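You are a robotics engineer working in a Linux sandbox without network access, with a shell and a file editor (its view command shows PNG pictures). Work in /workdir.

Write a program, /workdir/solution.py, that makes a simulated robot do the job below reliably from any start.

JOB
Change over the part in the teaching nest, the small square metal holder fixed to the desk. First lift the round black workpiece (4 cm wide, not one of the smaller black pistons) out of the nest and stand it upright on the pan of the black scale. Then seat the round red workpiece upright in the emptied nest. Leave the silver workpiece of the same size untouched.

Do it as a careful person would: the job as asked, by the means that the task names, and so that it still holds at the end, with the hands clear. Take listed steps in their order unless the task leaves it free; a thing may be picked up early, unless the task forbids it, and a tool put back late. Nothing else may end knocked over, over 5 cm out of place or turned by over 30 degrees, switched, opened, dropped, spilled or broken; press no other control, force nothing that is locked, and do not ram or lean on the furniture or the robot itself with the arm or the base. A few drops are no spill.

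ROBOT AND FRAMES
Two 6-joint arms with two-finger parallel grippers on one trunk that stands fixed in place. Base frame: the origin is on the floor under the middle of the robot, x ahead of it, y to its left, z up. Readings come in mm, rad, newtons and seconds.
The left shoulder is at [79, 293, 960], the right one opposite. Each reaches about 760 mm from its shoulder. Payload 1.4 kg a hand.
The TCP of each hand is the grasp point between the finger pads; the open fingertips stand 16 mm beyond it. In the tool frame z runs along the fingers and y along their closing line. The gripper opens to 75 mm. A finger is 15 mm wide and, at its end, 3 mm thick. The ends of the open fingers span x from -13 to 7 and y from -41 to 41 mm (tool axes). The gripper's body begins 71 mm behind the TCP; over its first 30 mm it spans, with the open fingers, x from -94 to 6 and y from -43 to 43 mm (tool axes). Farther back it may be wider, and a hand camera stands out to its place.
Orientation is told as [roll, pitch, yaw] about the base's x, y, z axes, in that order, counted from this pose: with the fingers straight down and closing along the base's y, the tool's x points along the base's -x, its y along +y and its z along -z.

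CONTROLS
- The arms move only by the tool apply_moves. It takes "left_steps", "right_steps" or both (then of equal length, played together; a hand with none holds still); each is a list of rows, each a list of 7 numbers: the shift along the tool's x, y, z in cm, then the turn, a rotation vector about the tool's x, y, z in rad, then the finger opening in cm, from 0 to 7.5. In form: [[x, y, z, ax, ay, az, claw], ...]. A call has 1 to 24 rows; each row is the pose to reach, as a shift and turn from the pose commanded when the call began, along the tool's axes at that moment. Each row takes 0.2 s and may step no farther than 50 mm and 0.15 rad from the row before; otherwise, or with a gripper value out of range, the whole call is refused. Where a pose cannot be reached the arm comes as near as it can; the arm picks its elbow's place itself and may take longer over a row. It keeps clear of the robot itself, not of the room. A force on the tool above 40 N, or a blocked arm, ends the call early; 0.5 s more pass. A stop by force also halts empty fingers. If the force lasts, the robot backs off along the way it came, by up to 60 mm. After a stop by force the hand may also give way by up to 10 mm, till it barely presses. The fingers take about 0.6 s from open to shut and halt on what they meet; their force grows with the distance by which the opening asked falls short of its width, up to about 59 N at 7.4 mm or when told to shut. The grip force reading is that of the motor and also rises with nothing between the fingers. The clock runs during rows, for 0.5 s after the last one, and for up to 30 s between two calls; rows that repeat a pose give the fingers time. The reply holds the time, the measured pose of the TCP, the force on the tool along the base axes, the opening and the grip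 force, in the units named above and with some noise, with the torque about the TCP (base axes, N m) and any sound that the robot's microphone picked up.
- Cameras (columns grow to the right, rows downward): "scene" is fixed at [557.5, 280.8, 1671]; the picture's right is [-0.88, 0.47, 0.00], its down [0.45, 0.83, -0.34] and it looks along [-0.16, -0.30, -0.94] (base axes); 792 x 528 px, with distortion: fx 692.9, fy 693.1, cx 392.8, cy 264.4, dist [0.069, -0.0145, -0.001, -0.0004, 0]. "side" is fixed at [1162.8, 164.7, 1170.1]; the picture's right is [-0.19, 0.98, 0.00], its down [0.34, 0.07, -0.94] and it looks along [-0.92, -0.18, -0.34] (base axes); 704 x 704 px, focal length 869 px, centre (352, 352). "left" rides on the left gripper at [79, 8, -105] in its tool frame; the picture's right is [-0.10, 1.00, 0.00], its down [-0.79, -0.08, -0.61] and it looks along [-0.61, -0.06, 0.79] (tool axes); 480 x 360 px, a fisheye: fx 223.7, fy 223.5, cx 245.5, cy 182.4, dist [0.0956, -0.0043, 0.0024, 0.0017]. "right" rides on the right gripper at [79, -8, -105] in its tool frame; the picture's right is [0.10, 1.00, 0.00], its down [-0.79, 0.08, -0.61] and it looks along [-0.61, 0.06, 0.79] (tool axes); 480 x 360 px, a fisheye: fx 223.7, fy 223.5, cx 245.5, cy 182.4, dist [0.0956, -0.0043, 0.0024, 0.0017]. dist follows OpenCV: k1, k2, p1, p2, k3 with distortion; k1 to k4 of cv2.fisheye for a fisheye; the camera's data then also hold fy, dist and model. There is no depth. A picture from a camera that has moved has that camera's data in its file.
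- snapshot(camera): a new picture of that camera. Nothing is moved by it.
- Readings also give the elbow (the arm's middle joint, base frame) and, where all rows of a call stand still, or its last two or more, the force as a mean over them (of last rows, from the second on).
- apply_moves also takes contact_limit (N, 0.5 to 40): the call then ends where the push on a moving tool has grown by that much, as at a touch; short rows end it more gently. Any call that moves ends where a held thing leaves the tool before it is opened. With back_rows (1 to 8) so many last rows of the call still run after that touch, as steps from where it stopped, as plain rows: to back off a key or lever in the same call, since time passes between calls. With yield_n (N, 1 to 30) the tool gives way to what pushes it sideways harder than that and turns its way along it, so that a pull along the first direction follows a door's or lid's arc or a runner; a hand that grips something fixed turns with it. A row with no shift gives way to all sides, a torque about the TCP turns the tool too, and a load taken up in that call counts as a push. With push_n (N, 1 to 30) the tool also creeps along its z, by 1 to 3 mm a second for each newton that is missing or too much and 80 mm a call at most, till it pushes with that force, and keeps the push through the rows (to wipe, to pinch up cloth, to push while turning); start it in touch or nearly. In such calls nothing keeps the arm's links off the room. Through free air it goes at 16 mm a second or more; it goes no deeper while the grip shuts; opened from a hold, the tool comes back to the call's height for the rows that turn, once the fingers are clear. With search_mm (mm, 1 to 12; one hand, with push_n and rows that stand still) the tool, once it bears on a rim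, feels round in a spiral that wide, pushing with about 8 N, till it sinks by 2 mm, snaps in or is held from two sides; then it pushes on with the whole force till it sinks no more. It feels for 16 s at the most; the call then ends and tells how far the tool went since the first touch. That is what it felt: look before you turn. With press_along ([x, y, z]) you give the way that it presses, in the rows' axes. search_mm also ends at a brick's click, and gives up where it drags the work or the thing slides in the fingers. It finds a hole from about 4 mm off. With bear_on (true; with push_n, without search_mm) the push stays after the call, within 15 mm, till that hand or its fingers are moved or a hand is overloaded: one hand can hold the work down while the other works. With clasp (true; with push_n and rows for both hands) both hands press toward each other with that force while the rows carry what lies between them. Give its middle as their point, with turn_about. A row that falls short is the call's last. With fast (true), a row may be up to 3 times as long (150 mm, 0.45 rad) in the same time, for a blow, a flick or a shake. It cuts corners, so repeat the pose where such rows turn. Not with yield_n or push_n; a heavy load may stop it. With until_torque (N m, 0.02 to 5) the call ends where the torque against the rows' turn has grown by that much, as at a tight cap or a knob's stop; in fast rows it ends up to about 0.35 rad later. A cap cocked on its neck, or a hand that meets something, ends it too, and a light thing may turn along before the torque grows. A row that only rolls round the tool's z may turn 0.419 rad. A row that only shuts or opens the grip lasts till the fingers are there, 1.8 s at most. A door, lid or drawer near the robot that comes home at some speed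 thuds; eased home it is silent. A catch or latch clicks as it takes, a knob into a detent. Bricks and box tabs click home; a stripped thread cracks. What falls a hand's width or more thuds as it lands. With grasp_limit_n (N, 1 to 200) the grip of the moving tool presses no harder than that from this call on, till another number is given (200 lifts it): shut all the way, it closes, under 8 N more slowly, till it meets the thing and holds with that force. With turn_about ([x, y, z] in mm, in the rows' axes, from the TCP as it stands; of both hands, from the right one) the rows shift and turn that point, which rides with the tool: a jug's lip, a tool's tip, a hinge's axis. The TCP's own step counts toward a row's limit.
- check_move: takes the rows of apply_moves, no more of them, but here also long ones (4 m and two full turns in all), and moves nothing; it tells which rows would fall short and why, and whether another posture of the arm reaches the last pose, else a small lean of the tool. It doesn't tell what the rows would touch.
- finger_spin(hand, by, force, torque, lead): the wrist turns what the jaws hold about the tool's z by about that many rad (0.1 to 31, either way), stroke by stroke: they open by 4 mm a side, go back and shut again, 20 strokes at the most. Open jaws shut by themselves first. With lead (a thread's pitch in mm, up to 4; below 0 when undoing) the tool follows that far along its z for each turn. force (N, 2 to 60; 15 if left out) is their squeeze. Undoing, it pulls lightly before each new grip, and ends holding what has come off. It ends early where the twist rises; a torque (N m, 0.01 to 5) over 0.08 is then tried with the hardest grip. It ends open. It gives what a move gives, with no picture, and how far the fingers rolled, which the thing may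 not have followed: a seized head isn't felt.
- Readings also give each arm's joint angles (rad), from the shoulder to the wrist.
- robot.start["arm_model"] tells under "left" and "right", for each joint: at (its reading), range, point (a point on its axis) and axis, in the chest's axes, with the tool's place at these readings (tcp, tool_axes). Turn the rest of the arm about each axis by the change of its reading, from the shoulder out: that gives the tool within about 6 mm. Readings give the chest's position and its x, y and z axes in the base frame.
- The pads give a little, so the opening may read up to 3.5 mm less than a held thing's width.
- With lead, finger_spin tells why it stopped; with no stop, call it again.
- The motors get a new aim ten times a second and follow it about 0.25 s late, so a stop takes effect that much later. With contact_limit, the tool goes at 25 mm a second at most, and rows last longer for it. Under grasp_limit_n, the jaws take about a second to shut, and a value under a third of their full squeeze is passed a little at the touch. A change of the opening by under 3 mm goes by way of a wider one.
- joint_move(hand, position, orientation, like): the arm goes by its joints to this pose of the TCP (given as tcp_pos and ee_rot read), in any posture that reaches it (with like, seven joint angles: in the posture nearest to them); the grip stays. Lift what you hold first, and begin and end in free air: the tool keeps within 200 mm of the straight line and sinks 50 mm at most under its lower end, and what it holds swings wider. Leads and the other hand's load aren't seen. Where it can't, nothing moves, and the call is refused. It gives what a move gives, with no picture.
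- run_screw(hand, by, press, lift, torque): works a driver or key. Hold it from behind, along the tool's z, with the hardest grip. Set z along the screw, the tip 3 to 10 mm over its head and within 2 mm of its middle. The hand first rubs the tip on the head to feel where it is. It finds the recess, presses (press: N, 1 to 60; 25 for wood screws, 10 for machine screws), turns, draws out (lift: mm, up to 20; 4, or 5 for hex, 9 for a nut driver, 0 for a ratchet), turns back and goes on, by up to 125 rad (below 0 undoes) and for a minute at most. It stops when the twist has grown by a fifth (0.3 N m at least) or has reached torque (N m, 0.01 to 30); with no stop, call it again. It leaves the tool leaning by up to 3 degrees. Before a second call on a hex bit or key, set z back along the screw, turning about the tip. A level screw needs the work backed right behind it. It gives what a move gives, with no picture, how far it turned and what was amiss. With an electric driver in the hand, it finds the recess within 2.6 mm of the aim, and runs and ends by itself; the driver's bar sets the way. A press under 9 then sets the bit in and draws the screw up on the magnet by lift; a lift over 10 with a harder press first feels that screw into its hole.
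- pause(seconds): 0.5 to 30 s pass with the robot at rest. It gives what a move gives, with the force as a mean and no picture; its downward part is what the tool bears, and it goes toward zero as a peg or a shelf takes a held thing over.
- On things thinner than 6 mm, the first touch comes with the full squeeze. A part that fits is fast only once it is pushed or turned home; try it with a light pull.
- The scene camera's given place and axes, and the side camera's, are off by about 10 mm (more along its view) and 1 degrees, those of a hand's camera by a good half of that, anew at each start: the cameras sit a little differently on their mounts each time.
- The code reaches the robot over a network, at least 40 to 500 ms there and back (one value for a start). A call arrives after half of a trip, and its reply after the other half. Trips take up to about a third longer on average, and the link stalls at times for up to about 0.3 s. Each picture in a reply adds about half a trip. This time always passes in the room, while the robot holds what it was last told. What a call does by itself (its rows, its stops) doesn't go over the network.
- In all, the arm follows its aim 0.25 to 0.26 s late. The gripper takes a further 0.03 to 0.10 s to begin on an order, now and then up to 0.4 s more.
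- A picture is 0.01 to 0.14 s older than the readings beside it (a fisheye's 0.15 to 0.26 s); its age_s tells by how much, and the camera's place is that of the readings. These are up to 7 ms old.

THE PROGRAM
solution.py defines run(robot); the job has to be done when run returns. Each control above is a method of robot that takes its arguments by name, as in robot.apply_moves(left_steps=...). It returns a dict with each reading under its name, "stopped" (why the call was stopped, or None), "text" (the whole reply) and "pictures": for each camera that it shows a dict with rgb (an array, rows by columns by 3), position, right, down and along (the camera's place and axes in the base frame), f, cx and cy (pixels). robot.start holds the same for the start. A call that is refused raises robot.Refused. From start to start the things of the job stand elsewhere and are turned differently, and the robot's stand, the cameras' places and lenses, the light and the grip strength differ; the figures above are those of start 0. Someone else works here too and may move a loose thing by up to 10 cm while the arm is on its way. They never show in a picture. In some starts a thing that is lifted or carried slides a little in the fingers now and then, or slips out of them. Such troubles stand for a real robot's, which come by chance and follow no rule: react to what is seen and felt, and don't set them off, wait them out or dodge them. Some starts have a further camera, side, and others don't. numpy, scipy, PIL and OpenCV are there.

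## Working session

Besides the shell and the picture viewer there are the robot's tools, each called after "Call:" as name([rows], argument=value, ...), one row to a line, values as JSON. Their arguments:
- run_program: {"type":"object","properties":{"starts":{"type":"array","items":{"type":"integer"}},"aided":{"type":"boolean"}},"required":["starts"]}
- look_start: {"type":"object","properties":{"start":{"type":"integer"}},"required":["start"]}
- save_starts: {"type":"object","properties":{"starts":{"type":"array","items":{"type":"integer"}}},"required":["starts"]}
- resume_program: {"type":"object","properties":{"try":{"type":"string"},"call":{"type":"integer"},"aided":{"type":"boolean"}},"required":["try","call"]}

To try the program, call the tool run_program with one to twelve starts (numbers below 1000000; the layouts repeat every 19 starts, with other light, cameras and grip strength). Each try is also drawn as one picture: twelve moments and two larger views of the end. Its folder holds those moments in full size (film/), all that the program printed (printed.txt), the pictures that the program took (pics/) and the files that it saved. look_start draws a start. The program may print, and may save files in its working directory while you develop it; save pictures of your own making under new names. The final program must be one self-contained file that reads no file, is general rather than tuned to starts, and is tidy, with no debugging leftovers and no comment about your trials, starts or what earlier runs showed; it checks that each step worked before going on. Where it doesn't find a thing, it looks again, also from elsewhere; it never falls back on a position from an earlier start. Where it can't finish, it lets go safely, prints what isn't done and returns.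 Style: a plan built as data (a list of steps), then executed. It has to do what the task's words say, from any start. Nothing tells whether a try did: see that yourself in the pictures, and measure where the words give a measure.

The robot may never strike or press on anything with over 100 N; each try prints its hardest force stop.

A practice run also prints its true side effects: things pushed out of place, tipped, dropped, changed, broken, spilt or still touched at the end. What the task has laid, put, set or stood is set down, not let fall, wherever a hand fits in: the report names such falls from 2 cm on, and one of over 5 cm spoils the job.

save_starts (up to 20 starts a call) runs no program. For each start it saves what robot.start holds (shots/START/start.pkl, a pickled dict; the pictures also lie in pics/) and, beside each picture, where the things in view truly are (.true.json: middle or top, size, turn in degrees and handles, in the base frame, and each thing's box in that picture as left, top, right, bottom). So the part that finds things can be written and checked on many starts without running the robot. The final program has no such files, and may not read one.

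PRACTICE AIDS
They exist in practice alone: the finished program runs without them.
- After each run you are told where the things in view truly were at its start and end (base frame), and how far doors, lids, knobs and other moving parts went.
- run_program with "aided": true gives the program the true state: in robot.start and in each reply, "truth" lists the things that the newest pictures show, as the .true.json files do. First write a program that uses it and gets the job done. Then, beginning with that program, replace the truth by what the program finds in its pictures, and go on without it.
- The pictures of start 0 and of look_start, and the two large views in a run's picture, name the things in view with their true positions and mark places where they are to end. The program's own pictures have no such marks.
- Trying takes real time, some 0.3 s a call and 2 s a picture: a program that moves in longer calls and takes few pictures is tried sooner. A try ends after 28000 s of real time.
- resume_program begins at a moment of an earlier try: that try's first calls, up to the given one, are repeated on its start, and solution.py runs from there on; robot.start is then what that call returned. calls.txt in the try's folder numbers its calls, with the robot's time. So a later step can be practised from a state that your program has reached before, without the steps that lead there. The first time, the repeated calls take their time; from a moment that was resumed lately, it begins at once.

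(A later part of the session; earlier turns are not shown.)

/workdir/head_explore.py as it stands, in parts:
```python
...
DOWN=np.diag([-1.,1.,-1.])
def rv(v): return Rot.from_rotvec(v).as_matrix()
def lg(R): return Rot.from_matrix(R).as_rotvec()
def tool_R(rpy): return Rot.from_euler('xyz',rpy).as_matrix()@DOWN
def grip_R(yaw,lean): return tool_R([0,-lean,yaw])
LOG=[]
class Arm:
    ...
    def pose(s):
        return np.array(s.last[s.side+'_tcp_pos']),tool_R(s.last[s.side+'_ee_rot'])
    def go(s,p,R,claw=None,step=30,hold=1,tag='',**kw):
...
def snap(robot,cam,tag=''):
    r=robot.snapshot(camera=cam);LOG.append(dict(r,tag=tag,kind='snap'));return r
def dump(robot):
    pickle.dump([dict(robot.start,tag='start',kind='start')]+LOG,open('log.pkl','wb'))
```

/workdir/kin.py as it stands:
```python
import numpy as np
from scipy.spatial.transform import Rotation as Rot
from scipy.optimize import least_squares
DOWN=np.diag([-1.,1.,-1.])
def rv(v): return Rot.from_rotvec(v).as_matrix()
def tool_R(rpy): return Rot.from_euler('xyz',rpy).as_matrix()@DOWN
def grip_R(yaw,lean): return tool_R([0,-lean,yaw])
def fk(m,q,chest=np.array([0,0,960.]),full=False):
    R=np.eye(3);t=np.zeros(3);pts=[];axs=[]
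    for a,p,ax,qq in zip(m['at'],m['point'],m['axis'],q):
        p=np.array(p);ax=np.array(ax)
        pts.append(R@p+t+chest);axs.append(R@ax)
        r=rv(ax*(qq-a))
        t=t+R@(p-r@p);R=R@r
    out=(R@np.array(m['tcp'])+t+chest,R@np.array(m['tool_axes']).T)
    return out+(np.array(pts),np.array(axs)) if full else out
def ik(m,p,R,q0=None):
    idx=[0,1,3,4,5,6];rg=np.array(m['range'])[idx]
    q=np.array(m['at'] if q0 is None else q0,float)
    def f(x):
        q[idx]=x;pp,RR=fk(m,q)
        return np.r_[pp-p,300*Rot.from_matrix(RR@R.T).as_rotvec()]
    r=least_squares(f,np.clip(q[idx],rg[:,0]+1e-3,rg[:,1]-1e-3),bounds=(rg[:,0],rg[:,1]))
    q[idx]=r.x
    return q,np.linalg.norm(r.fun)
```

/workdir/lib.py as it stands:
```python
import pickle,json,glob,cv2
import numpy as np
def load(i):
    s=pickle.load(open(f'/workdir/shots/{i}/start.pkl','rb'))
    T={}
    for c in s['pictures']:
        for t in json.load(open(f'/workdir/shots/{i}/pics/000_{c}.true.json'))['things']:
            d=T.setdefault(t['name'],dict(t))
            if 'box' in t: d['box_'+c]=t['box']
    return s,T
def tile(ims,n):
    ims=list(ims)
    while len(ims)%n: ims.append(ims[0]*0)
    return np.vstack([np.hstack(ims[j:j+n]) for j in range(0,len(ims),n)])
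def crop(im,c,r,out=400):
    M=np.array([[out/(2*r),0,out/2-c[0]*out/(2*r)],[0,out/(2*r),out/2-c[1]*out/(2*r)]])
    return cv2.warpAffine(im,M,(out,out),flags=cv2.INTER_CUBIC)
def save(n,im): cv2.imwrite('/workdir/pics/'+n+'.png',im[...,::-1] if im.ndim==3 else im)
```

```bash
cd /workdir/runs/002_start0; ls . pics film; head -c 6500 printed.txt | cut -c1-330; head -20 calls.txt | cut -c1-250
```

```text
.:
calls.txt
film
film.png
log.pkl
pics
printed.txt
solution.py

film:
00_0s.png
01_8s.png
02_13s.png
03_17s.png
04_19s.png
05_26s.png
06_26s.png
07_31s.png
08_36s.png
09_41s.png
10_46s.png
11_48s.png

pics:
000_left.json
000_left.png
000_right.json
000_right.png
000_scene.json
000_scene.png
000_side.json
000_side.png
002_left.json
002_left.png
004_left.json
004_left.png
006_left.json
006_left.png
009_side.json
009_side.png
010_right.json
010_right.png
013_left.json
013_left.png
016_left.json
016_left.png
018_left.json
018_left.png
020_left.json
020_left.png
021_side.json
021_side.png
022_scene.json
022_scene.png
023_right.json
023_right.png
025_left.json
025_left.png
026_side.json
026_side.png
027_scene.json
027_scene.png
028_right.json
028_right.png
030_left.json
030_left.png
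032_left.json
032_left.png
034_left.json
034_left.png
a t 1.8 cmd [450. 200. 900.] err [ 0.6 -2.2  2.1] [-0.2 -0.7  0.1] F [-5.1, 0.4, -0.3] gap 75.2 0.0 None []
time: 1.8
left_tcp_pos: [450.6, 197.8, 902.1]
left_ee_rot: [-0.003, -0.012, 0.002]
left_force: [-5.1, 0.4, -0.3]
left_torque: [-0.06, -0.05, 0.06]
left_finger_gap: 75.2
left_finger_force: 0.0
left_joint angles: [0.23, 0.71, 0.0, 1.169, 1.25, 1.571, 0.232]
left_elbow: [246.5, 257.3, 1159.9]
right_tcp_pos: [256.4, -90.5, 1000.5]
right_ee_rot: [0.011, 0.0, 0.0]
right_force: [0.5, -0.3, -1.1]
right_torque: [-0.01, 0.01, 0.01]
right_finger_gap: 74.9
right_finger_force: 0.1
right_joint angles: [0.712, 0.175, 0.0, 1.553, 1.407, 1.562, 0.712]
right_elbow: [110.8, -259.2, 1220.4]
left joints allow a turn about the tool's z of: [2.269, -1.745]
chest position: [-0.1, 0.2, 959.9]
chest axes: [[1.0, 0.0, 0.0], [0.0, 1.0, 0.0], [0.0, 0.0, 1.0]]
dict_keys(['stopped', 'text', 'time', 'left_tcp_pos', 'left_ee_rot', 'left_force', 'left_torque', 'left_finger_gap', 'left_finger_force', 'left_joint angles', 'left_elbow', 'right_tcp_pos', 'right_ee_rot', 'right_force', 'right_torque', 'right_finger_gap', 'right_finger_force', 'right_joint angles', 'right_elbow', "left joints a
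taken
dict_keys(['stopped', 'text', 'taken', 'truth', 'pictures'])
a t 3.2 cmd [450. 200. 900.] err [ 1.  -2.   2.1] [-0.2 -0.8  0.1] F [-2.1, 0.4, 1.3] gap 40.0 0.1 None []
a t 4.6 cmd [450. 200. 900.] err [ 1.  -1.9  2. ] [-0.2 -0.8  0.1] F [0.7, -0.8, 0.7] gap 0.3 45.6 None []
b t 7.6 cmd [500. 150. 950.] err [-10.8  14.3 -14.8] [-1.5 -2.  26.1] F [-4.6, 1.3, -2.4] gap 0.3 45.6 None []
b t 11.2 cmd [500. 150. 950.] err [-17.9  15.9 -20.3] [ 0.   0.5 25.5] F [3.7, -1.4, -1.1] gap 75.0 0.0 None []
c t 12.6 cmd [513.6  71.  938. ] err [ 16.2  30.2 -12.4] [-0.6 -0.6 25.3] F [-4.9, 3.8, -1.0] gap 75.0 0.2 None []
c t 14.1 cmd [549.3  53.  888. ] err [ 19.1  47.3 -11.4] [-0.  -0.5 25.9] F [-4.1, 1.6, 0.2] gap 75.0 0.0 None []
c t 15.5 cmd [567.1  44.  858. ] err [ 21.5  55.6 -10.9] [ 0.1 -0.4 25.8] F [-10.0, 3.7, 0.0] gap 75.0 0.1 None []
c t 16.7 cmd [585.  35. 848.] err [27.7 63.8 -7.3] [-0.5 -1.2 25.9] F [-8.5, 4.5, -0.4] gap 75.0 0.1 None []
c t 19.0 cmd [585.  35. 848.] err [ 24.3  65.8 -24.8] [ 0.2  1.  26. ] F [6.6, -1.5, -1.5] gap 75.0 0.1 None []
c t 20.7 cmd [567.1  44.  858. ] err [ 22.9  55.9 -22.7] [ 0.5  0.8 25.6] F [5.5, -2.7, -1.3] gap 75.0 0.1 None []
c t 22.2 cmd [549.3  53.  888. ] err [ 23.8  46.6 -19.1] [-0.1 -0.1 25.6] F [2.7, -0.8, -0.4] gap 75.0 0.1 None []
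c t 23.8 cmd [513.6  71.  938. ] err [ 19.1  28.4 -18.5] [-0.2 -0.2 25.6] F [4.4, -1.3, -0.2] gap 75.0 0.1 None []
 t 25.6 cmd [585.  35. 888.] err [26.  62.1 -8.4] [-0.5 -1.3 26.1] F [-10.1, 4.6, -0.6] gap 75.0 0.0 None []
fine t 26.6 cmd [585.  35. 886.] err [26.1 62.1 -8.6] [-0.5 -1.1 26.1] F [-4.6, 1.5, -0.3] gap 75.0 0.0 None []
fine t 27.6 cmd [585.  35. 884.] err [26.1 62.1 -6.8] [-0.5 -1.1 26.1] F [-1.8, -0.1, 1.7] gap 75.0 0.0 None []
fine t 28.8 cmd [585.  35. 882.] err [26.3 62.1 -6.4] [-0.5 -1.2 26.1] F [1.5, -0.6, 1.5] gap 75.0 0.1 None []
fine t 29.8 cmd [585.  35. 880.] err [25.7 62.4 -6.7] [-0.4 -1.  26.1] F [-0.9, -1.0, 2.0] gap 75.0 0.1 None []
fine t 30.8 cmd [585.  35. 882.] err [25.6 62.5 -8.6] [-0.4 -1.  26.1] F [-2.2, 0.5, -0.7] gap 75.0 0.1 None []
fine t 31.8 cmd [585.  35. 884.] err [ 25.6  62.5 -10.5] [-0.4 -1.  26.1] F [-3.6, 0.9, 0.6] gap 75.0 0.0 None []
fine t 32.9 cmd [585.  35. 886.] err [ 25.   62.8 -12.6] [-0.3 -1.  26.1] F [-5.6, 2.2, -2.0] gap 75.0 0.0 None []
fine t 33.9 cmd [585.  35. 888.] err [ 25.4  62.8 -12.3] [-0.3 -1.  26.1] F [-4.9, 2.6, -0.9] gap 75.0 0.0 None []
fine t 34.9 cmd [585.  37. 888.] err [ 25.7  61.6 -12. ] [-0.3 -1.  26.1] F [1.4, -0.9, 1.1] gap 75.0 0.1 None []
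fine t 35.9 cmd [585.  39. 888.] err [ 22.8  61.7 -18.3] [ 0.2 -0.2 26.1] F [3.6, -2.2, -0.3] gap 75.0 0.1 None []
fine t 36.9 cmd [585.  41. 888.] err [ 21.1  62.  -21.8] [ 0.5  0.1 26.2] F [6.1, -3.4, 0.6] gap 75.0 0.0 None []
fine t 38.0 cmd [585.  39. 888.] err [ 21.   63.8 -21.8] [ 0.5  0.1 26.1] F [1.7, -0.6, 0.1] gap 75.0 0.0 None []
fine t 39.0 cmd [585.  37. 888.] err [ 22.1  64.9 -19.5] [ 0.3 -0.2 26.1] F [-1.8, 1.1, -1.2] gap 75.0 0.1 None []
fine t 40.0 cmd [585.  35. 888.] err [ 25.2  64.6 -13.6] [-0.2 -0.8 26. ] F [-0.9, 0.3, -0.8] gap 75.0 0.1 None []
fine t 41.0 cmd [585.  33. 888.] err [27.1 65.2 -9.7] [-0.3 -1.  26. ] F [-5.9, 2.1, -1.0] gap 75.0 0.1 None []
fine t 42.0 cmd [587.  33. 888.] err [26.9 65.4 -9.2] [-0.4 -1.1 26.1] F [-6.6, 3.1, 0.0] gap 75.0 0.2 None []
fine t 43.0 cmd [589.  33. 888.] err [ 26.6  65.5 -10. ] [-0.4 -1.1 26.1] F [-7.1, 3.0, 0.0] gap 75.0 0.0 None []
fine t 44.1 cmd [591.  33. 888.] err [25.6 65.9 -9.2] [-0.4 -1.3 26.1] F [-6.9, 1.7, -0.1] gap 75.0 0.2 None []
fine t 45.1 cmd [589.  33. 888.] err [27.5 65.4 -9.1] [-0.4 -1.3 26.1] F [-1.3, -0.1, -0.2] gap 75.0 0.0 None []
fine t 46.1 cmd [587.  33. 888.] err [ 28.1  64.5 -11. ] [-0.3 -1.  25.9] F [2.0, -0.6, 0.8] gap 75.0 0.0 None []
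fine t 47.1 cmd [585.  33. 888.] err [ 27.   65.  -15.5] [ 0.1 -0.4 25.9] F [3.0, -0.7, 0.3] gap 75.0 0.0 None []
fine t 48.1 cmd [583.  33. 888.] err [ 26.8  65.  -18.6] [ 0.4 -0.1 25.8] F [4.5, -2.6, -0.2] gap 75.0 0.0 None []
1 1.8 s apply_moves
2 1.9 s snapshot
3 3.2 s apply_moves
4 3.3 s snapshot
5 4.6 s apply_moves
6 4.7 s snapshot
7 7.6 s apply_moves
8 7.7 s snapshot
9 7.9 s snapshot
10 11.2 s apply_moves
11 12.6 s apply_moves
12 12.7 s snapshot
13 14.1 s apply_moves
14 14.3 s snapshot
15 15.5 s apply_moves
16 15.7 s snapshot
17 16.7 s apply_moves
18 16.8 s snapshot
19 17.0 s snapshot
20 17.2 s snapshot
```

```bash
cd /workdir; python3 - <<'E'
from lib import *
from kin import *
np.set_printoptions(precision=3,suppress=True,linewidth=150)
L=pickle.load(open('runs/002_start0/log.pkl','rb'))
print([l for l in L[7]['text'].split('\n') if not l.startswith('right') and not l.startswith('chest')])
for r in L:
    if r['tag']=='fine': print(r['left_joint angles'],r['left_tcp_pos'],r['left_ee_rot'])
rd=lambda n:cv2.imread(f'runs/002_start0/pics/{n}.png')[...,::-1]
ims=[rd(n) for n in ['002_left','004_left','006_left','013_left','016_left','020_left','025_left','032_left','010_right']]
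save('a',tile(ims,3))
save('b',np.hstack([rd('009_side'),rd('026_side')]))
E
```

```text
['time: 7.6', 'left_tcp_pos: [489.2, 164.3, 935.2]', 'left_ee_rot: [0.026, -0.035, -1.044]', 'left_force: [-4.6, 1.3, -2.4]', 'left_torque: [-0.04, -0.2, 0.01]', 'left_finger_gap: 0.3', 'left_finger_force: 45.6', 'left_joint angles: [0.367, 0.899, 0.0, 0.703, 1.497, 1.569, -0.675]', 'left_elbow: [274.2, 221.3, 1125.7]', 'left hand out of reach, approached as far as the arm can: row 11 (row 11: joint 4 at its end (1 is at the shoulder); short by 5.0 mm and 0.052 rad)', "left joints allow a turn about the tool's z of: [1.396, 0.0]"]
[0.401, 0.862, 0.0, 1.121, 0.478, 1.82, 0.3] [611.1, 97.1, 877.4] [-0.004, -0.719, -0.009]
[0.401, 0.862, 0.0, 1.121, 0.478, 1.82, 0.3] [611.1, 97.1, 877.2] [-0.004, -0.719, -0.009]
[0.401, 0.864, 0.0, 1.124, 0.471, 1.82, 0.3] [611.3, 97.1, 875.6] [-0.005, -0.721, -0.009]
[0.401, 0.864, 0.0, 1.131, 0.466, 1.82, 0.3] [610.7, 97.4, 873.3] [-0.004, -0.717, -0.01]
[0.401, 0.864, 0.0, 1.131, 0.466, 1.82, 0.3] [610.6, 97.5, 873.4] [-0.004, -0.717, -0.01]
[0.401, 0.864, 0.0, 1.131, 0.466, 1.82, 0.3] [610.6, 97.5, 873.5] [-0.004, -0.717, -0.01]
[0.401, 0.864, 0.0, 1.131, 0.469, 1.82, 0.3] [610.0, 97.8, 873.4] [-0.002, -0.716, -0.011]
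[0.401, 0.864, 0.0, 1.122, 0.478, 1.82, 0.3] [610.4, 97.8, 875.7] [-0.002, -0.716, -0.011]
[0.4, 0.864, 0.0, 1.122, 0.478, 1.82, 0.298] [610.7, 98.6, 876.0] [-0.002, -0.716, -0.011]
[0.398, 0.864, 0.0, 1.14, 0.475, 1.819, 0.298] [607.8, 100.7, 869.7] [0.005, -0.701, -0.016]
[0.394, 0.864, 0.0, 1.15, 0.471, 1.819, 0.297] [606.1, 103.0, 866.2] [0.011, -0.695, -0.018]
[0.394, 0.864, 0.0, 1.15, 0.471, 1.819, 0.297] [606.0, 102.8, 866.2] [0.011, -0.695, -0.019]
[0.396, 0.864, 0.0, 1.145, 0.473, 1.819, 0.297] [607.1, 101.9, 868.5] [0.007, -0.7, -0.017]
[0.398, 0.862, 0.0, 1.127, 0.476, 1.819, 0.297] [610.2, 99.6, 874.4] [0.0, -0.712, -0.014]
[0.398, 0.864, 0.0, 1.112, 0.485, 1.819, 0.297] [612.1, 98.2, 878.3] [-0.002, -0.717, -0.012]
[0.396, 0.869, 0.0, 1.1, 0.489, 1.819, 0.297] [613.9, 98.4, 878.8] [-0.003, -0.719, -0.01]
[0.396, 0.88, 0.0, 1.087, 0.492, 1.819, 0.297] [615.6, 98.5, 878.0] [-0.003, -0.719, -0.01]
[0.394, 0.881, 0.0, 1.079, 0.496, 1.817, 0.295] [616.6, 98.9, 878.8] [-0.003, -0.721, -0.01]
[0.394, 0.881, 0.0, 1.079, 0.496, 1.817, 0.295] [616.5, 98.4, 878.9] [-0.003, -0.721, -0.01]
[0.398, 0.883, 0.0, 1.084, 0.497, 1.819, 0.295] [615.1, 97.5, 877.0] [-0.002, -0.716, -0.014]
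[0.4, 0.883, 0.0, 1.096, 0.496, 1.819, 0.297] [612.0, 98.0, 872.5] [0.005, -0.705, -0.019]
[0.4, 0.883, 0.0, 1.105, 0.494, 1.819, 0.297] [609.8, 98.0, 869.4] [0.009, -0.698, -0.023]
```

View /workdir/pics/a.png

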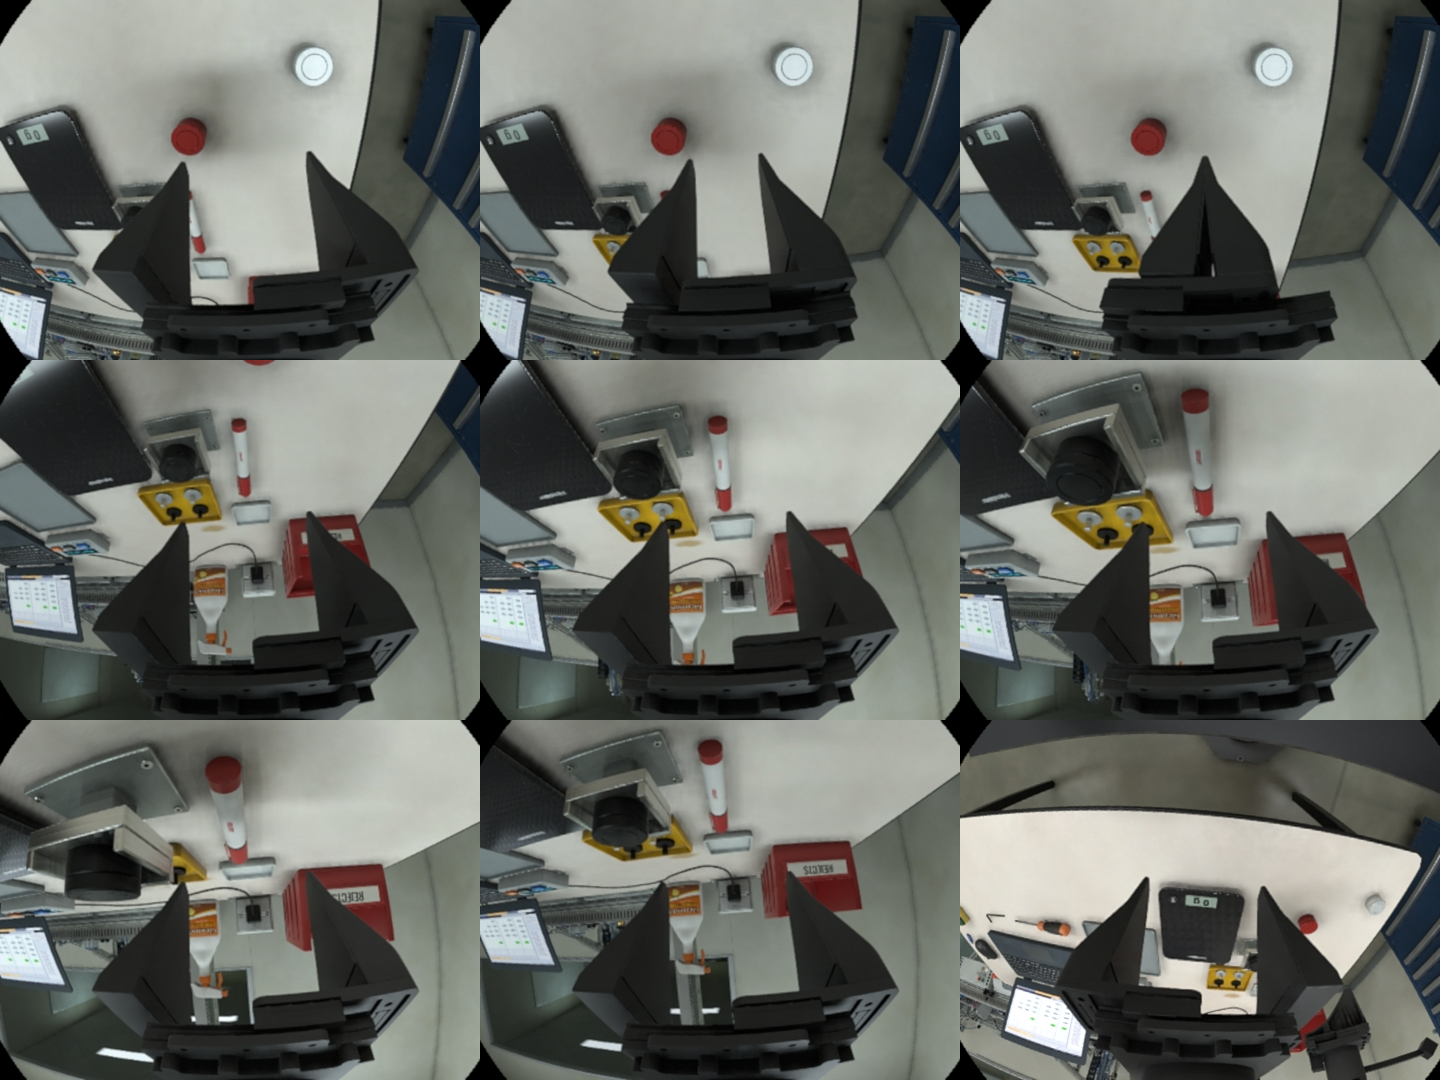

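View /workdir/pics/b.png

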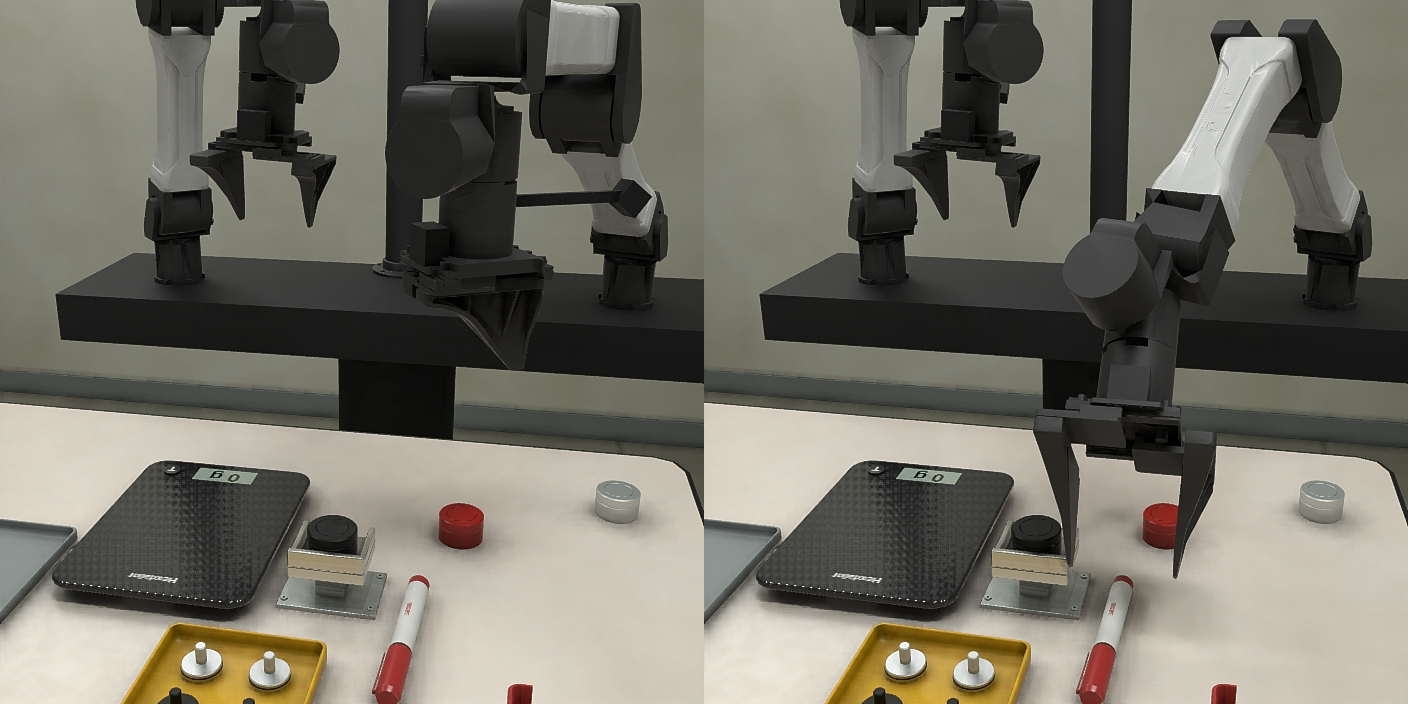

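```bash
cd /workdir; cat > cam.py <<'E'
import numpy as np, cv2
from kin import *
class Cam:
    def __init__(s,p):
        s.rgb=p['rgb'];s.p=np.array(p['position'],float)
        R=np.array([p['right'],p['down'],p['along']],float).T
        u,_,v=np.linalg.svd(R);s.R=u@v
        s.f=np.array([p['f'],p.get('fy',p['f'])]);s.c=np.array([p['cx'],p['cy']])
        s.k=np.array(p.get('dist',np.zeros(5)),float);s.fish=p.get('model')=='fisheye'
        s.K=np.array([[s.f[0],0,s.c[0]],[0,s.f[1],s.c[1]],[0,0,1]])
    def pc(s,X):
        k=s.k
        if s.fish:
            r=np.hypot(X[...,0],X[...,1])+1e-12;t=np.arctan2(r,X[...,2]);t2=t*t
            d=t*(1+t2*(k[0]+t2*(k[1]+t2*(k[2]+t2*k[3]))))
            return X[...,:2]*(d/r)[...,None]*s.f+s.c
        x=X[...,0]/X[...,2];y=X[...,1]/X[...,2];r2=x*x+y*y
        g=1+r2*(k[0]+r2*(k[1]+r2*k[4]))
        return np.stack([x*g+2*k[2]*x*y+k[3]*(r2+2*x*x),y*g+k[2]*(r2+2*y*y)+2*k[3]*x*y],-1)*s.f+s.c
    def proj(s,P): return s.pc((np.asarray(P,float)-s.p)@s.R)
    def rays_c(s,uv):
        uv=np.asarray(uv,float).reshape(-1,2)
        if s.fish:
            m=(uv-s.c)/s.f;d=np.linalg.norm(m,axis=1)+1e-12;k=s.k
            tt=np.linspace(0,1.5,600);t2=tt*tt
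            t=np.interp(d,tt*(1+t2*(k[0]+t2*(k[1]+t2*(k[2]+t2*k[3])))),tt)
            return np.c_[m*(np.sin(t)/d)[:,None],np.cos(t)]
        m=cv2.undistortPoints(uv[:,None],s.K,s.k)[:,0];r=np.c_[m,np.ones(len(m))]
        return r/np.linalg.norm(r,axis=1)[:,None]
    def onz(s,uv,z):
        r=s.rays_c(uv)@s.R.T
        return s.p+r*((z-s.p[2])/r[:,2])[:,None]
E
cat > fitnest.py <<'E'
from lib import *
from cam import *
def box(x0,x1,y0,y1,z0,z1):
    E=[]
    for z in (z0,z1):
        c=[(x0,y0,z),(x1,y0,z),(x1,y1,z),(x0,y1,z)]
        E+=[(c[i],c[(i+1)%4]) for i in range(4)]
    E+=[((x,y,z0),(x,y,z1)) for x in (x0,x1) for y in (y0,y1)]
    return E
a,w,h=30,4,12
E=box(-a,a,-a,a,-8,0)+box(-a,a,a-w,a,0,h)+box(-a,a,-a,-a+w,0,h)+box(a-w,a,-a,a,0,h)+box(-30,30,-42,42,-38,-35)
t=np.linspace(0,2*np.pi,40);C=np.c_[20*np.cos(t),20*np.sin(t),22+0*t]
ims=[]
for i,cn in [(1,'side'),(2,'side'),(6,'side'),(9,'side'),(18,'side'),(16,'scene')]:
    s,T=load(i);c=Cam(s['pictures'][cn]);n=np.array(T['teaching nest on the desk']['top']);b=T['black workpiece'];bp=np.array(b['centre'])-[0,0,11]
    bb=b['box_'+cn];cen=np.array([bb[0]+bb[2],bb[1]+bb[3]])/2
    uv=c.proj(C+bp)
    sh=np.array([cen[0]-.5-(uv[:,0].min()+uv[:,0].max())/2,bb[1]-.5-uv[:,1].min()])
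    cen=cen+[0,20*(cn=='side')];r=70 if cn=='side' else 40;o=520
    im=crop(c.rgb,cen,r,o).copy();f=lambda P:((c.proj(P)+sh-cen)*o/2/r+o/2)
    for e in E: cv2.polylines(im,[np.int32(f(np.array(e)+n)*8)],False,(0,255,0),1,cv2.LINE_AA,3)
    cv2.polylines(im,[np.int32(f(C+bp)*8)],False,(255,0,0),1,cv2.LINE_AA,3)
    ims.append(im)
save('a',tile(ims,3))
E
python3 fitnest.py
cat head_explore.py > solution.py; cat >> solution.py <<'E'
def run(robot):
    L=Arm(robot,'left');Rr=Arm(robot,'right')
    def jm(side,p,R):
        r=robot.joint_move(hand=side,position=[float(x) for x in p],orientation=[float(x) for x in Rot.from_matrix(R@DOWN).as_euler('xyz')])
        A=L if side=='left' else Rr
        A.last=r;A.cp=np.array(p,float);A.cR=R
        LOG.append(dict(r,tag='jm',cmd=(p,R),kind='move'))
        print('jm',r['time'],A.pose()[0]-p,np.degrees(lg(A.pose()[1]@R.T)),r[side+'_joint angles'])
    try:
        R=grip_R(0,1.45)@rv([0,0,np.pi/2])
        jm('left',[560,250,1330],R);snap(robot,'scene')
        L.go(L.cp,R,claw=0);snap(robot,'scene')
        R=grip_R(0,1.45)
        jm('left',[560,220,1300],R);L.go(L.cp,R,claw=4);snap(robot,'scene')
        jm('left',[420,60,930],grip_R(0,0));L.go(L.cp,L.cR,claw=0)
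        jm('right',[420,-70,960],grip_R(1.3,0.5));snap(robot,'right');snap(robot,'side');snap(robot,'left')
    finally: dump(robot)
E
```

```text
(no output)
```

View /workdir/pics/a.png

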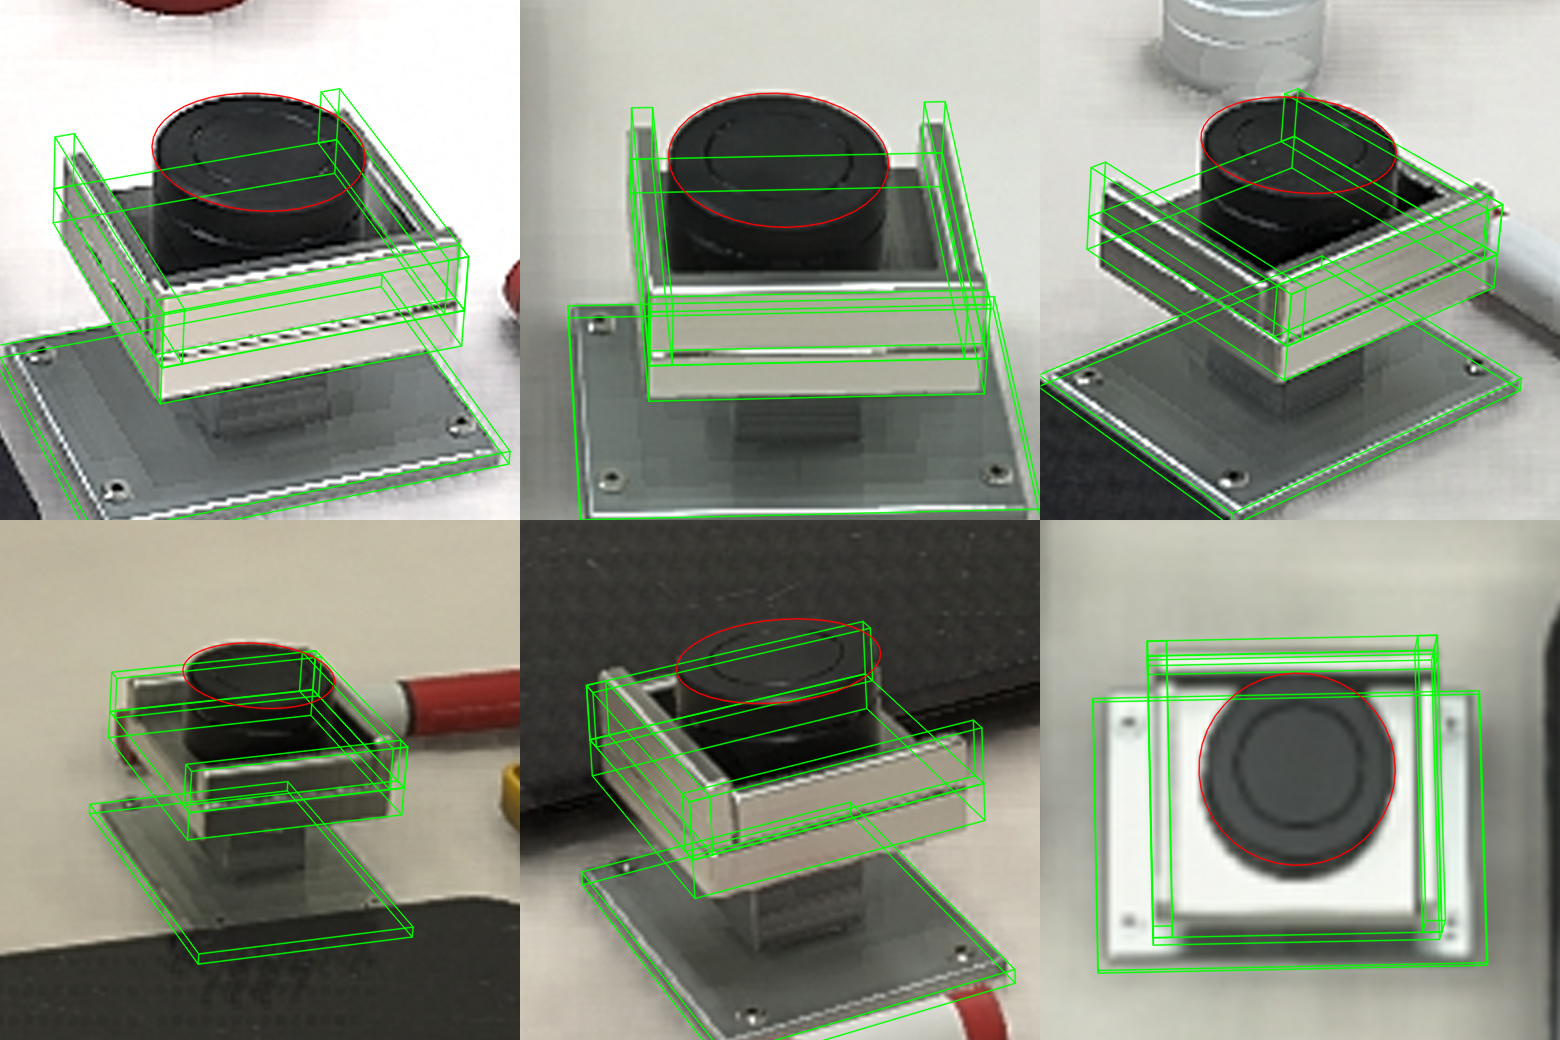

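Call:
run_program(starts=[0], aided=true)

```text
start 0: the program ran to its end; ended at 12 s after 13 calls; force stops 0; side effects: none; picture: runs/003_start0/film.png
truly, at the start (base frame, mm): black workpiece middle [585.0, 35.0, 799.0], turned -90.0 degrees; parts scale pan top [548.0, -105.0, 768.0], turned -90.0 degrees; red workpiece middle [483.0, 130.0, 762.0], turned -30.0 degrees; teaching nest on the desk top [585.0, 35.0, 788.0], turned -90.0 degrees; silver workpiece middle [411.0, 271.0, 762.0], turned 92.0 degrees; parts scale tare button middle [444.0, -160.0, 769.0], slid to -0.0 (shut 0.0, open 2.0); parts scale middle [530.0, -105.0, 759.0], turned -90.0 degrees; marker pen middle [640.0, 100.0, 759.0], turned -2.0 degrees; silver piston middle [697.0, 15.0, 764.0], turned -90.0 degrees
truly, at the end (base frame, mm): black workpiece middle [585.0, 35.0, 799.0], turned -90.0 degrees; parts scale pan top [548.0, -105.0, 768.0], turned -90.0 degrees; red workpiece middle [483.0, 130.0, 762.0], turned -30.0 degrees; teaching nest on the desk top [585.0, 35.0, 788.0], turned -90.0 degrees; silver workpiece middle [411.0, 271.0, 762.0], turned 92.0 degrees; parts scale tare button middle [444.0, -160.0, 769.0], slid to -0.0 (shut 0.0, open 2.0); parts scale middle [530.0, -105.0, 759.0], turned -90.0 degrees; marker pen middle [640.0, 100.0, 759.0], turned -2.0 degrees; silver piston middle [697.0, 15.0, 764.0], turned -90.0 degrees; silver piston middle [697.0, -35.0, 764.0], turned -90.0 degrees; yellow piston tray middle [720.0, -10.0, 758.0], turned -90.0 degrees; black piston middle [743.0, 15.0, 764.0], turned -90.0 degrees; black piston middle [743.0, -35.0, 764.0], turned -90.0 degrees; grey workpiece pallet middle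 [645.0, -300.0, 756.0], turned -90.0 degrees; white weighing dish middle [775.0, 105.0, 756.0], turned -90.0 degrees
truly, parts that move: parts scale tare button slides from 0 (shut) to 2 (open) mm: -0 at the start, -0 to -0 on the way, -0 at the end
jm 1.5 [ 2.3 -2.4 -4.7] [-0.2  0.5 -0.7] [0.274, 0.169, 0.0, 1.07, 0.464, 1.829, -1.534]
 t 3.1 cmd [ 560.  250. 1330.] err [ 2.  -1.8 -3.3] [-0.1  0.3 -0.4] F [-0.3, -0.5, -2.0] gap 0.0 45.3 None []
jm 4.6 [-1.5 -0.6  2.2] [ 0.1 -0.3  0.1] [0.234, 0.215, 0.0, 0.93, 0.546, 1.805, 0.026]
 t 7.1 cmd [ 560.  220. 1300.] err [-2.  -1.7  2.8] [ 0.1 -0.3 -0.1] F [-0.2, -0.8, -0.3] gap 40.2 0.1 None []
jm 8.6 [-0.2  0.4 -4.9] [ 0.5  0.3 -0.1] [0.538, 0.871, 0.0, 0.801, 1.478, 1.576, 0.536]
 t 9.8 cmd [420.  60. 930.] err [-0.5 -0.2 -3.6] [ 0.3  0.3 -0.2] F [0.1, -0.1, -0.7] gap 0.0 45.1 None []
jm 11.1 [-2.4 -1.   1.9] [-0.4 -0.1 -0.1] [0.503, 0.375, 0.0, 1.463, 0.941, 1.227, -0.733]
```

```bash
cd /workdir; python3 - <<'E'
from lib import *
from cam import *
L=pickle.load(open('runs/003_start0/log.pkl','rb'))
ims=[];last=None
for r in L:
    if r['kind']!='snap': last=r;continue
    for cn,p in r['pictures'].items():
        if cn in('left','side'): continue
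        c=Cam(p);tp=np.array(last['left_tcp_pos']);R=tool_R(last['left_ee_rot'])
        g=(np.arange(600)-300)/6.
        A,B=np.meshgrid(g,g)
        k=len(ims)
        if k==2: P=np.stack([0*A,A,B-15],-1)
        else:
            y=last['left_finger_gap']/2*np.sign(R[2,1])
            P=np.stack([A-10,0*A+y,B-15],-1)
        uv=c.proj(P@R.T+tp).astype(np.float32)
        im=cv2.remap(c.rgb,uv[...,0],uv[...,1],cv2.INTER_CUBIC)
        im=np.uint8(255*(im/255.)**.6)
        for v in range(0,600,60): im[(v+30)%600,::3]=(0,255,0);im[::3,v]=(0,255,0)
        cv2.circle(im,(300 if k==2 else 360,390),4,(255,0,0),-1)
        ims.append(im)
save('a',tile(ims,2))
E
```

```text
(no output)
```

View /workdir/pics/a.png

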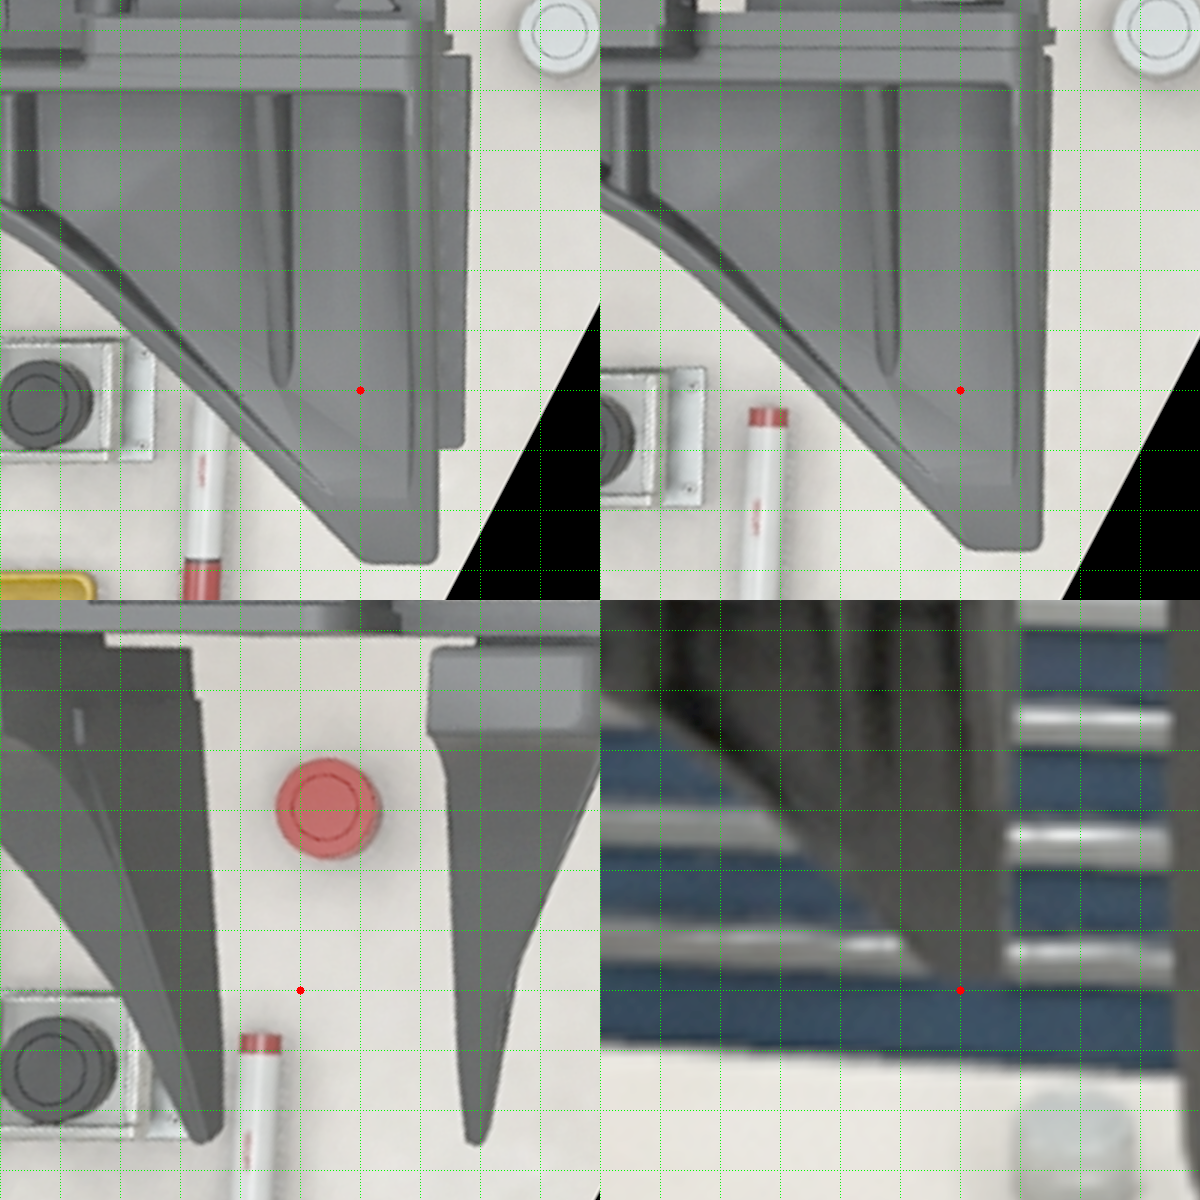

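```bash
cd /workdir; python3 - <<'E'
from lib import *
from kin import *
np.set_printoptions(precision=2,suppress=True,linewidth=150)
L=pickle.load(open('runs/002_start0/log.pkl','rb'));m=L[0]['arm_model']['left']
for r in L[:40:2]+L[11:34:4]:
    if r['kind']=='snap': continue
    p,R=fk(m,r['left_joint angles']);print(p-r['left_tcp_pos'],np.degrees(Rot.from_matrix(R@tool_R(r['left_ee_rot']).T).as_rotvec()))
print(type(L[0]['truth']), 'truth' in L[1], len(L[1].get('truth',[])))
E
cat head_explore.py > solution.py; sed -n '3p;8,100p' kin.py >> solution.py; cat >> solution.py <<'E'
def run(robot):
    L=Arm(robot,'left');m=robot.start['arm_model']['left']
    T={t['name']:t for t in robot.start['truth']}
    nest=np.array(T['teaching nest on the desk']['top']);red=np.array(T['red workpiece']['centre']);pan=np.array(T['parts scale pan']['top'])
    TIP=np.array([7,0,16.])
    def jm(side,p,R):
        r=robot.joint_move(hand=side,position=[float(x) for x in p],orientation=[float(x) for x in Rot.from_matrix(R@DOWN).as_euler('xyz')])
        if side=='left': L.last=r;L.cp=np.array(p,float);L.cR=R;LOG.append(dict(r,tag='jm',cmd=(p,R),kind='move'))
    yawof=lambda p:np.arctan2(p[1]-300,p[0]-60)
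    try:
        jm('right',[280,-330,1000],grip_R(0,0))
        spot=pan+[-15,25,0]
        for th in range(25,70,2):
            ok=True
            for p in (nest+[0,0,14],nest+[0,0,70],spot+[0,0,14]):
                R=grip_R(yawof(p),np.radians(th));q,e=ik(m,p-R@TIP,R)
                ok&=(e<.5 and q[3]>.6)
            if ok: break
        print('lean',th);th=np.radians(th)
        jm('left',[470,200,900],grip_R(-.2,0.1));snap(robot,'left','cal');snap(robot,'scene','scene')
        L.go(L.cp,L.cR,claw=5.5,hold=3);snap(robot,'left','cal')
        for name,p,path in [('nest',nest+[0,0,14],[(120,130),(50,75),(15,45),(0,30),(0,70)]),('pan',spot+[0,0,14],[(0,90),(0,30),(60,90)]),('red',red+[0,0,2],[(0,130),(30,90),(15,55),(0,35),(0,120)])]:
            yaw=yawof(p);u=np.array([np.cos(yaw),np.sin(yaw),0]);R=grip_R(yaw,th)
            for back,up in path:
                RR=R if back<100 else grip_R(yaw,0.5)
                L.go(p-back*u+[0,0,up]-RR@TIP,RR,claw=7.5 if up>50 else 5.5,tag=name,hold=2);snap(robot,'left',name)
                if up<40: snap(robot,'scene',name)
    finally: dump(robot)
E
```

```text
[ 0.16 -0.03 -0.07] [-0.04 -0.07 -0.01]
[ 0.03 -0.03  0.29] [ 0.02 -0.1  -0.02]
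[ 0.11  0.04 -0.01] [ 0.   -0.06  0.  ]
[-0.24  0.21 -0.39] [ 0.01  0.06 -0.11]
[ 0.06 -0.01  0.01] [ 0.01  0.07 -0.07]
[ 0.08 -0.12  0.23] [ 0.01 -0.05 -0.05]
[ 0.13  0.32 -0.27] [ 0.11 -0.07  0.04]
[0.29 0.1  0.66] [ 0.01 -0.1   0.1 ]
[-0.23 -0.02 -0.4 ] [ 0.07  0.01 -0.02]
[-0.04 -0.28  0.34] [ 0.02 -0.13 -0.09]
<class 'list'> True 14
```

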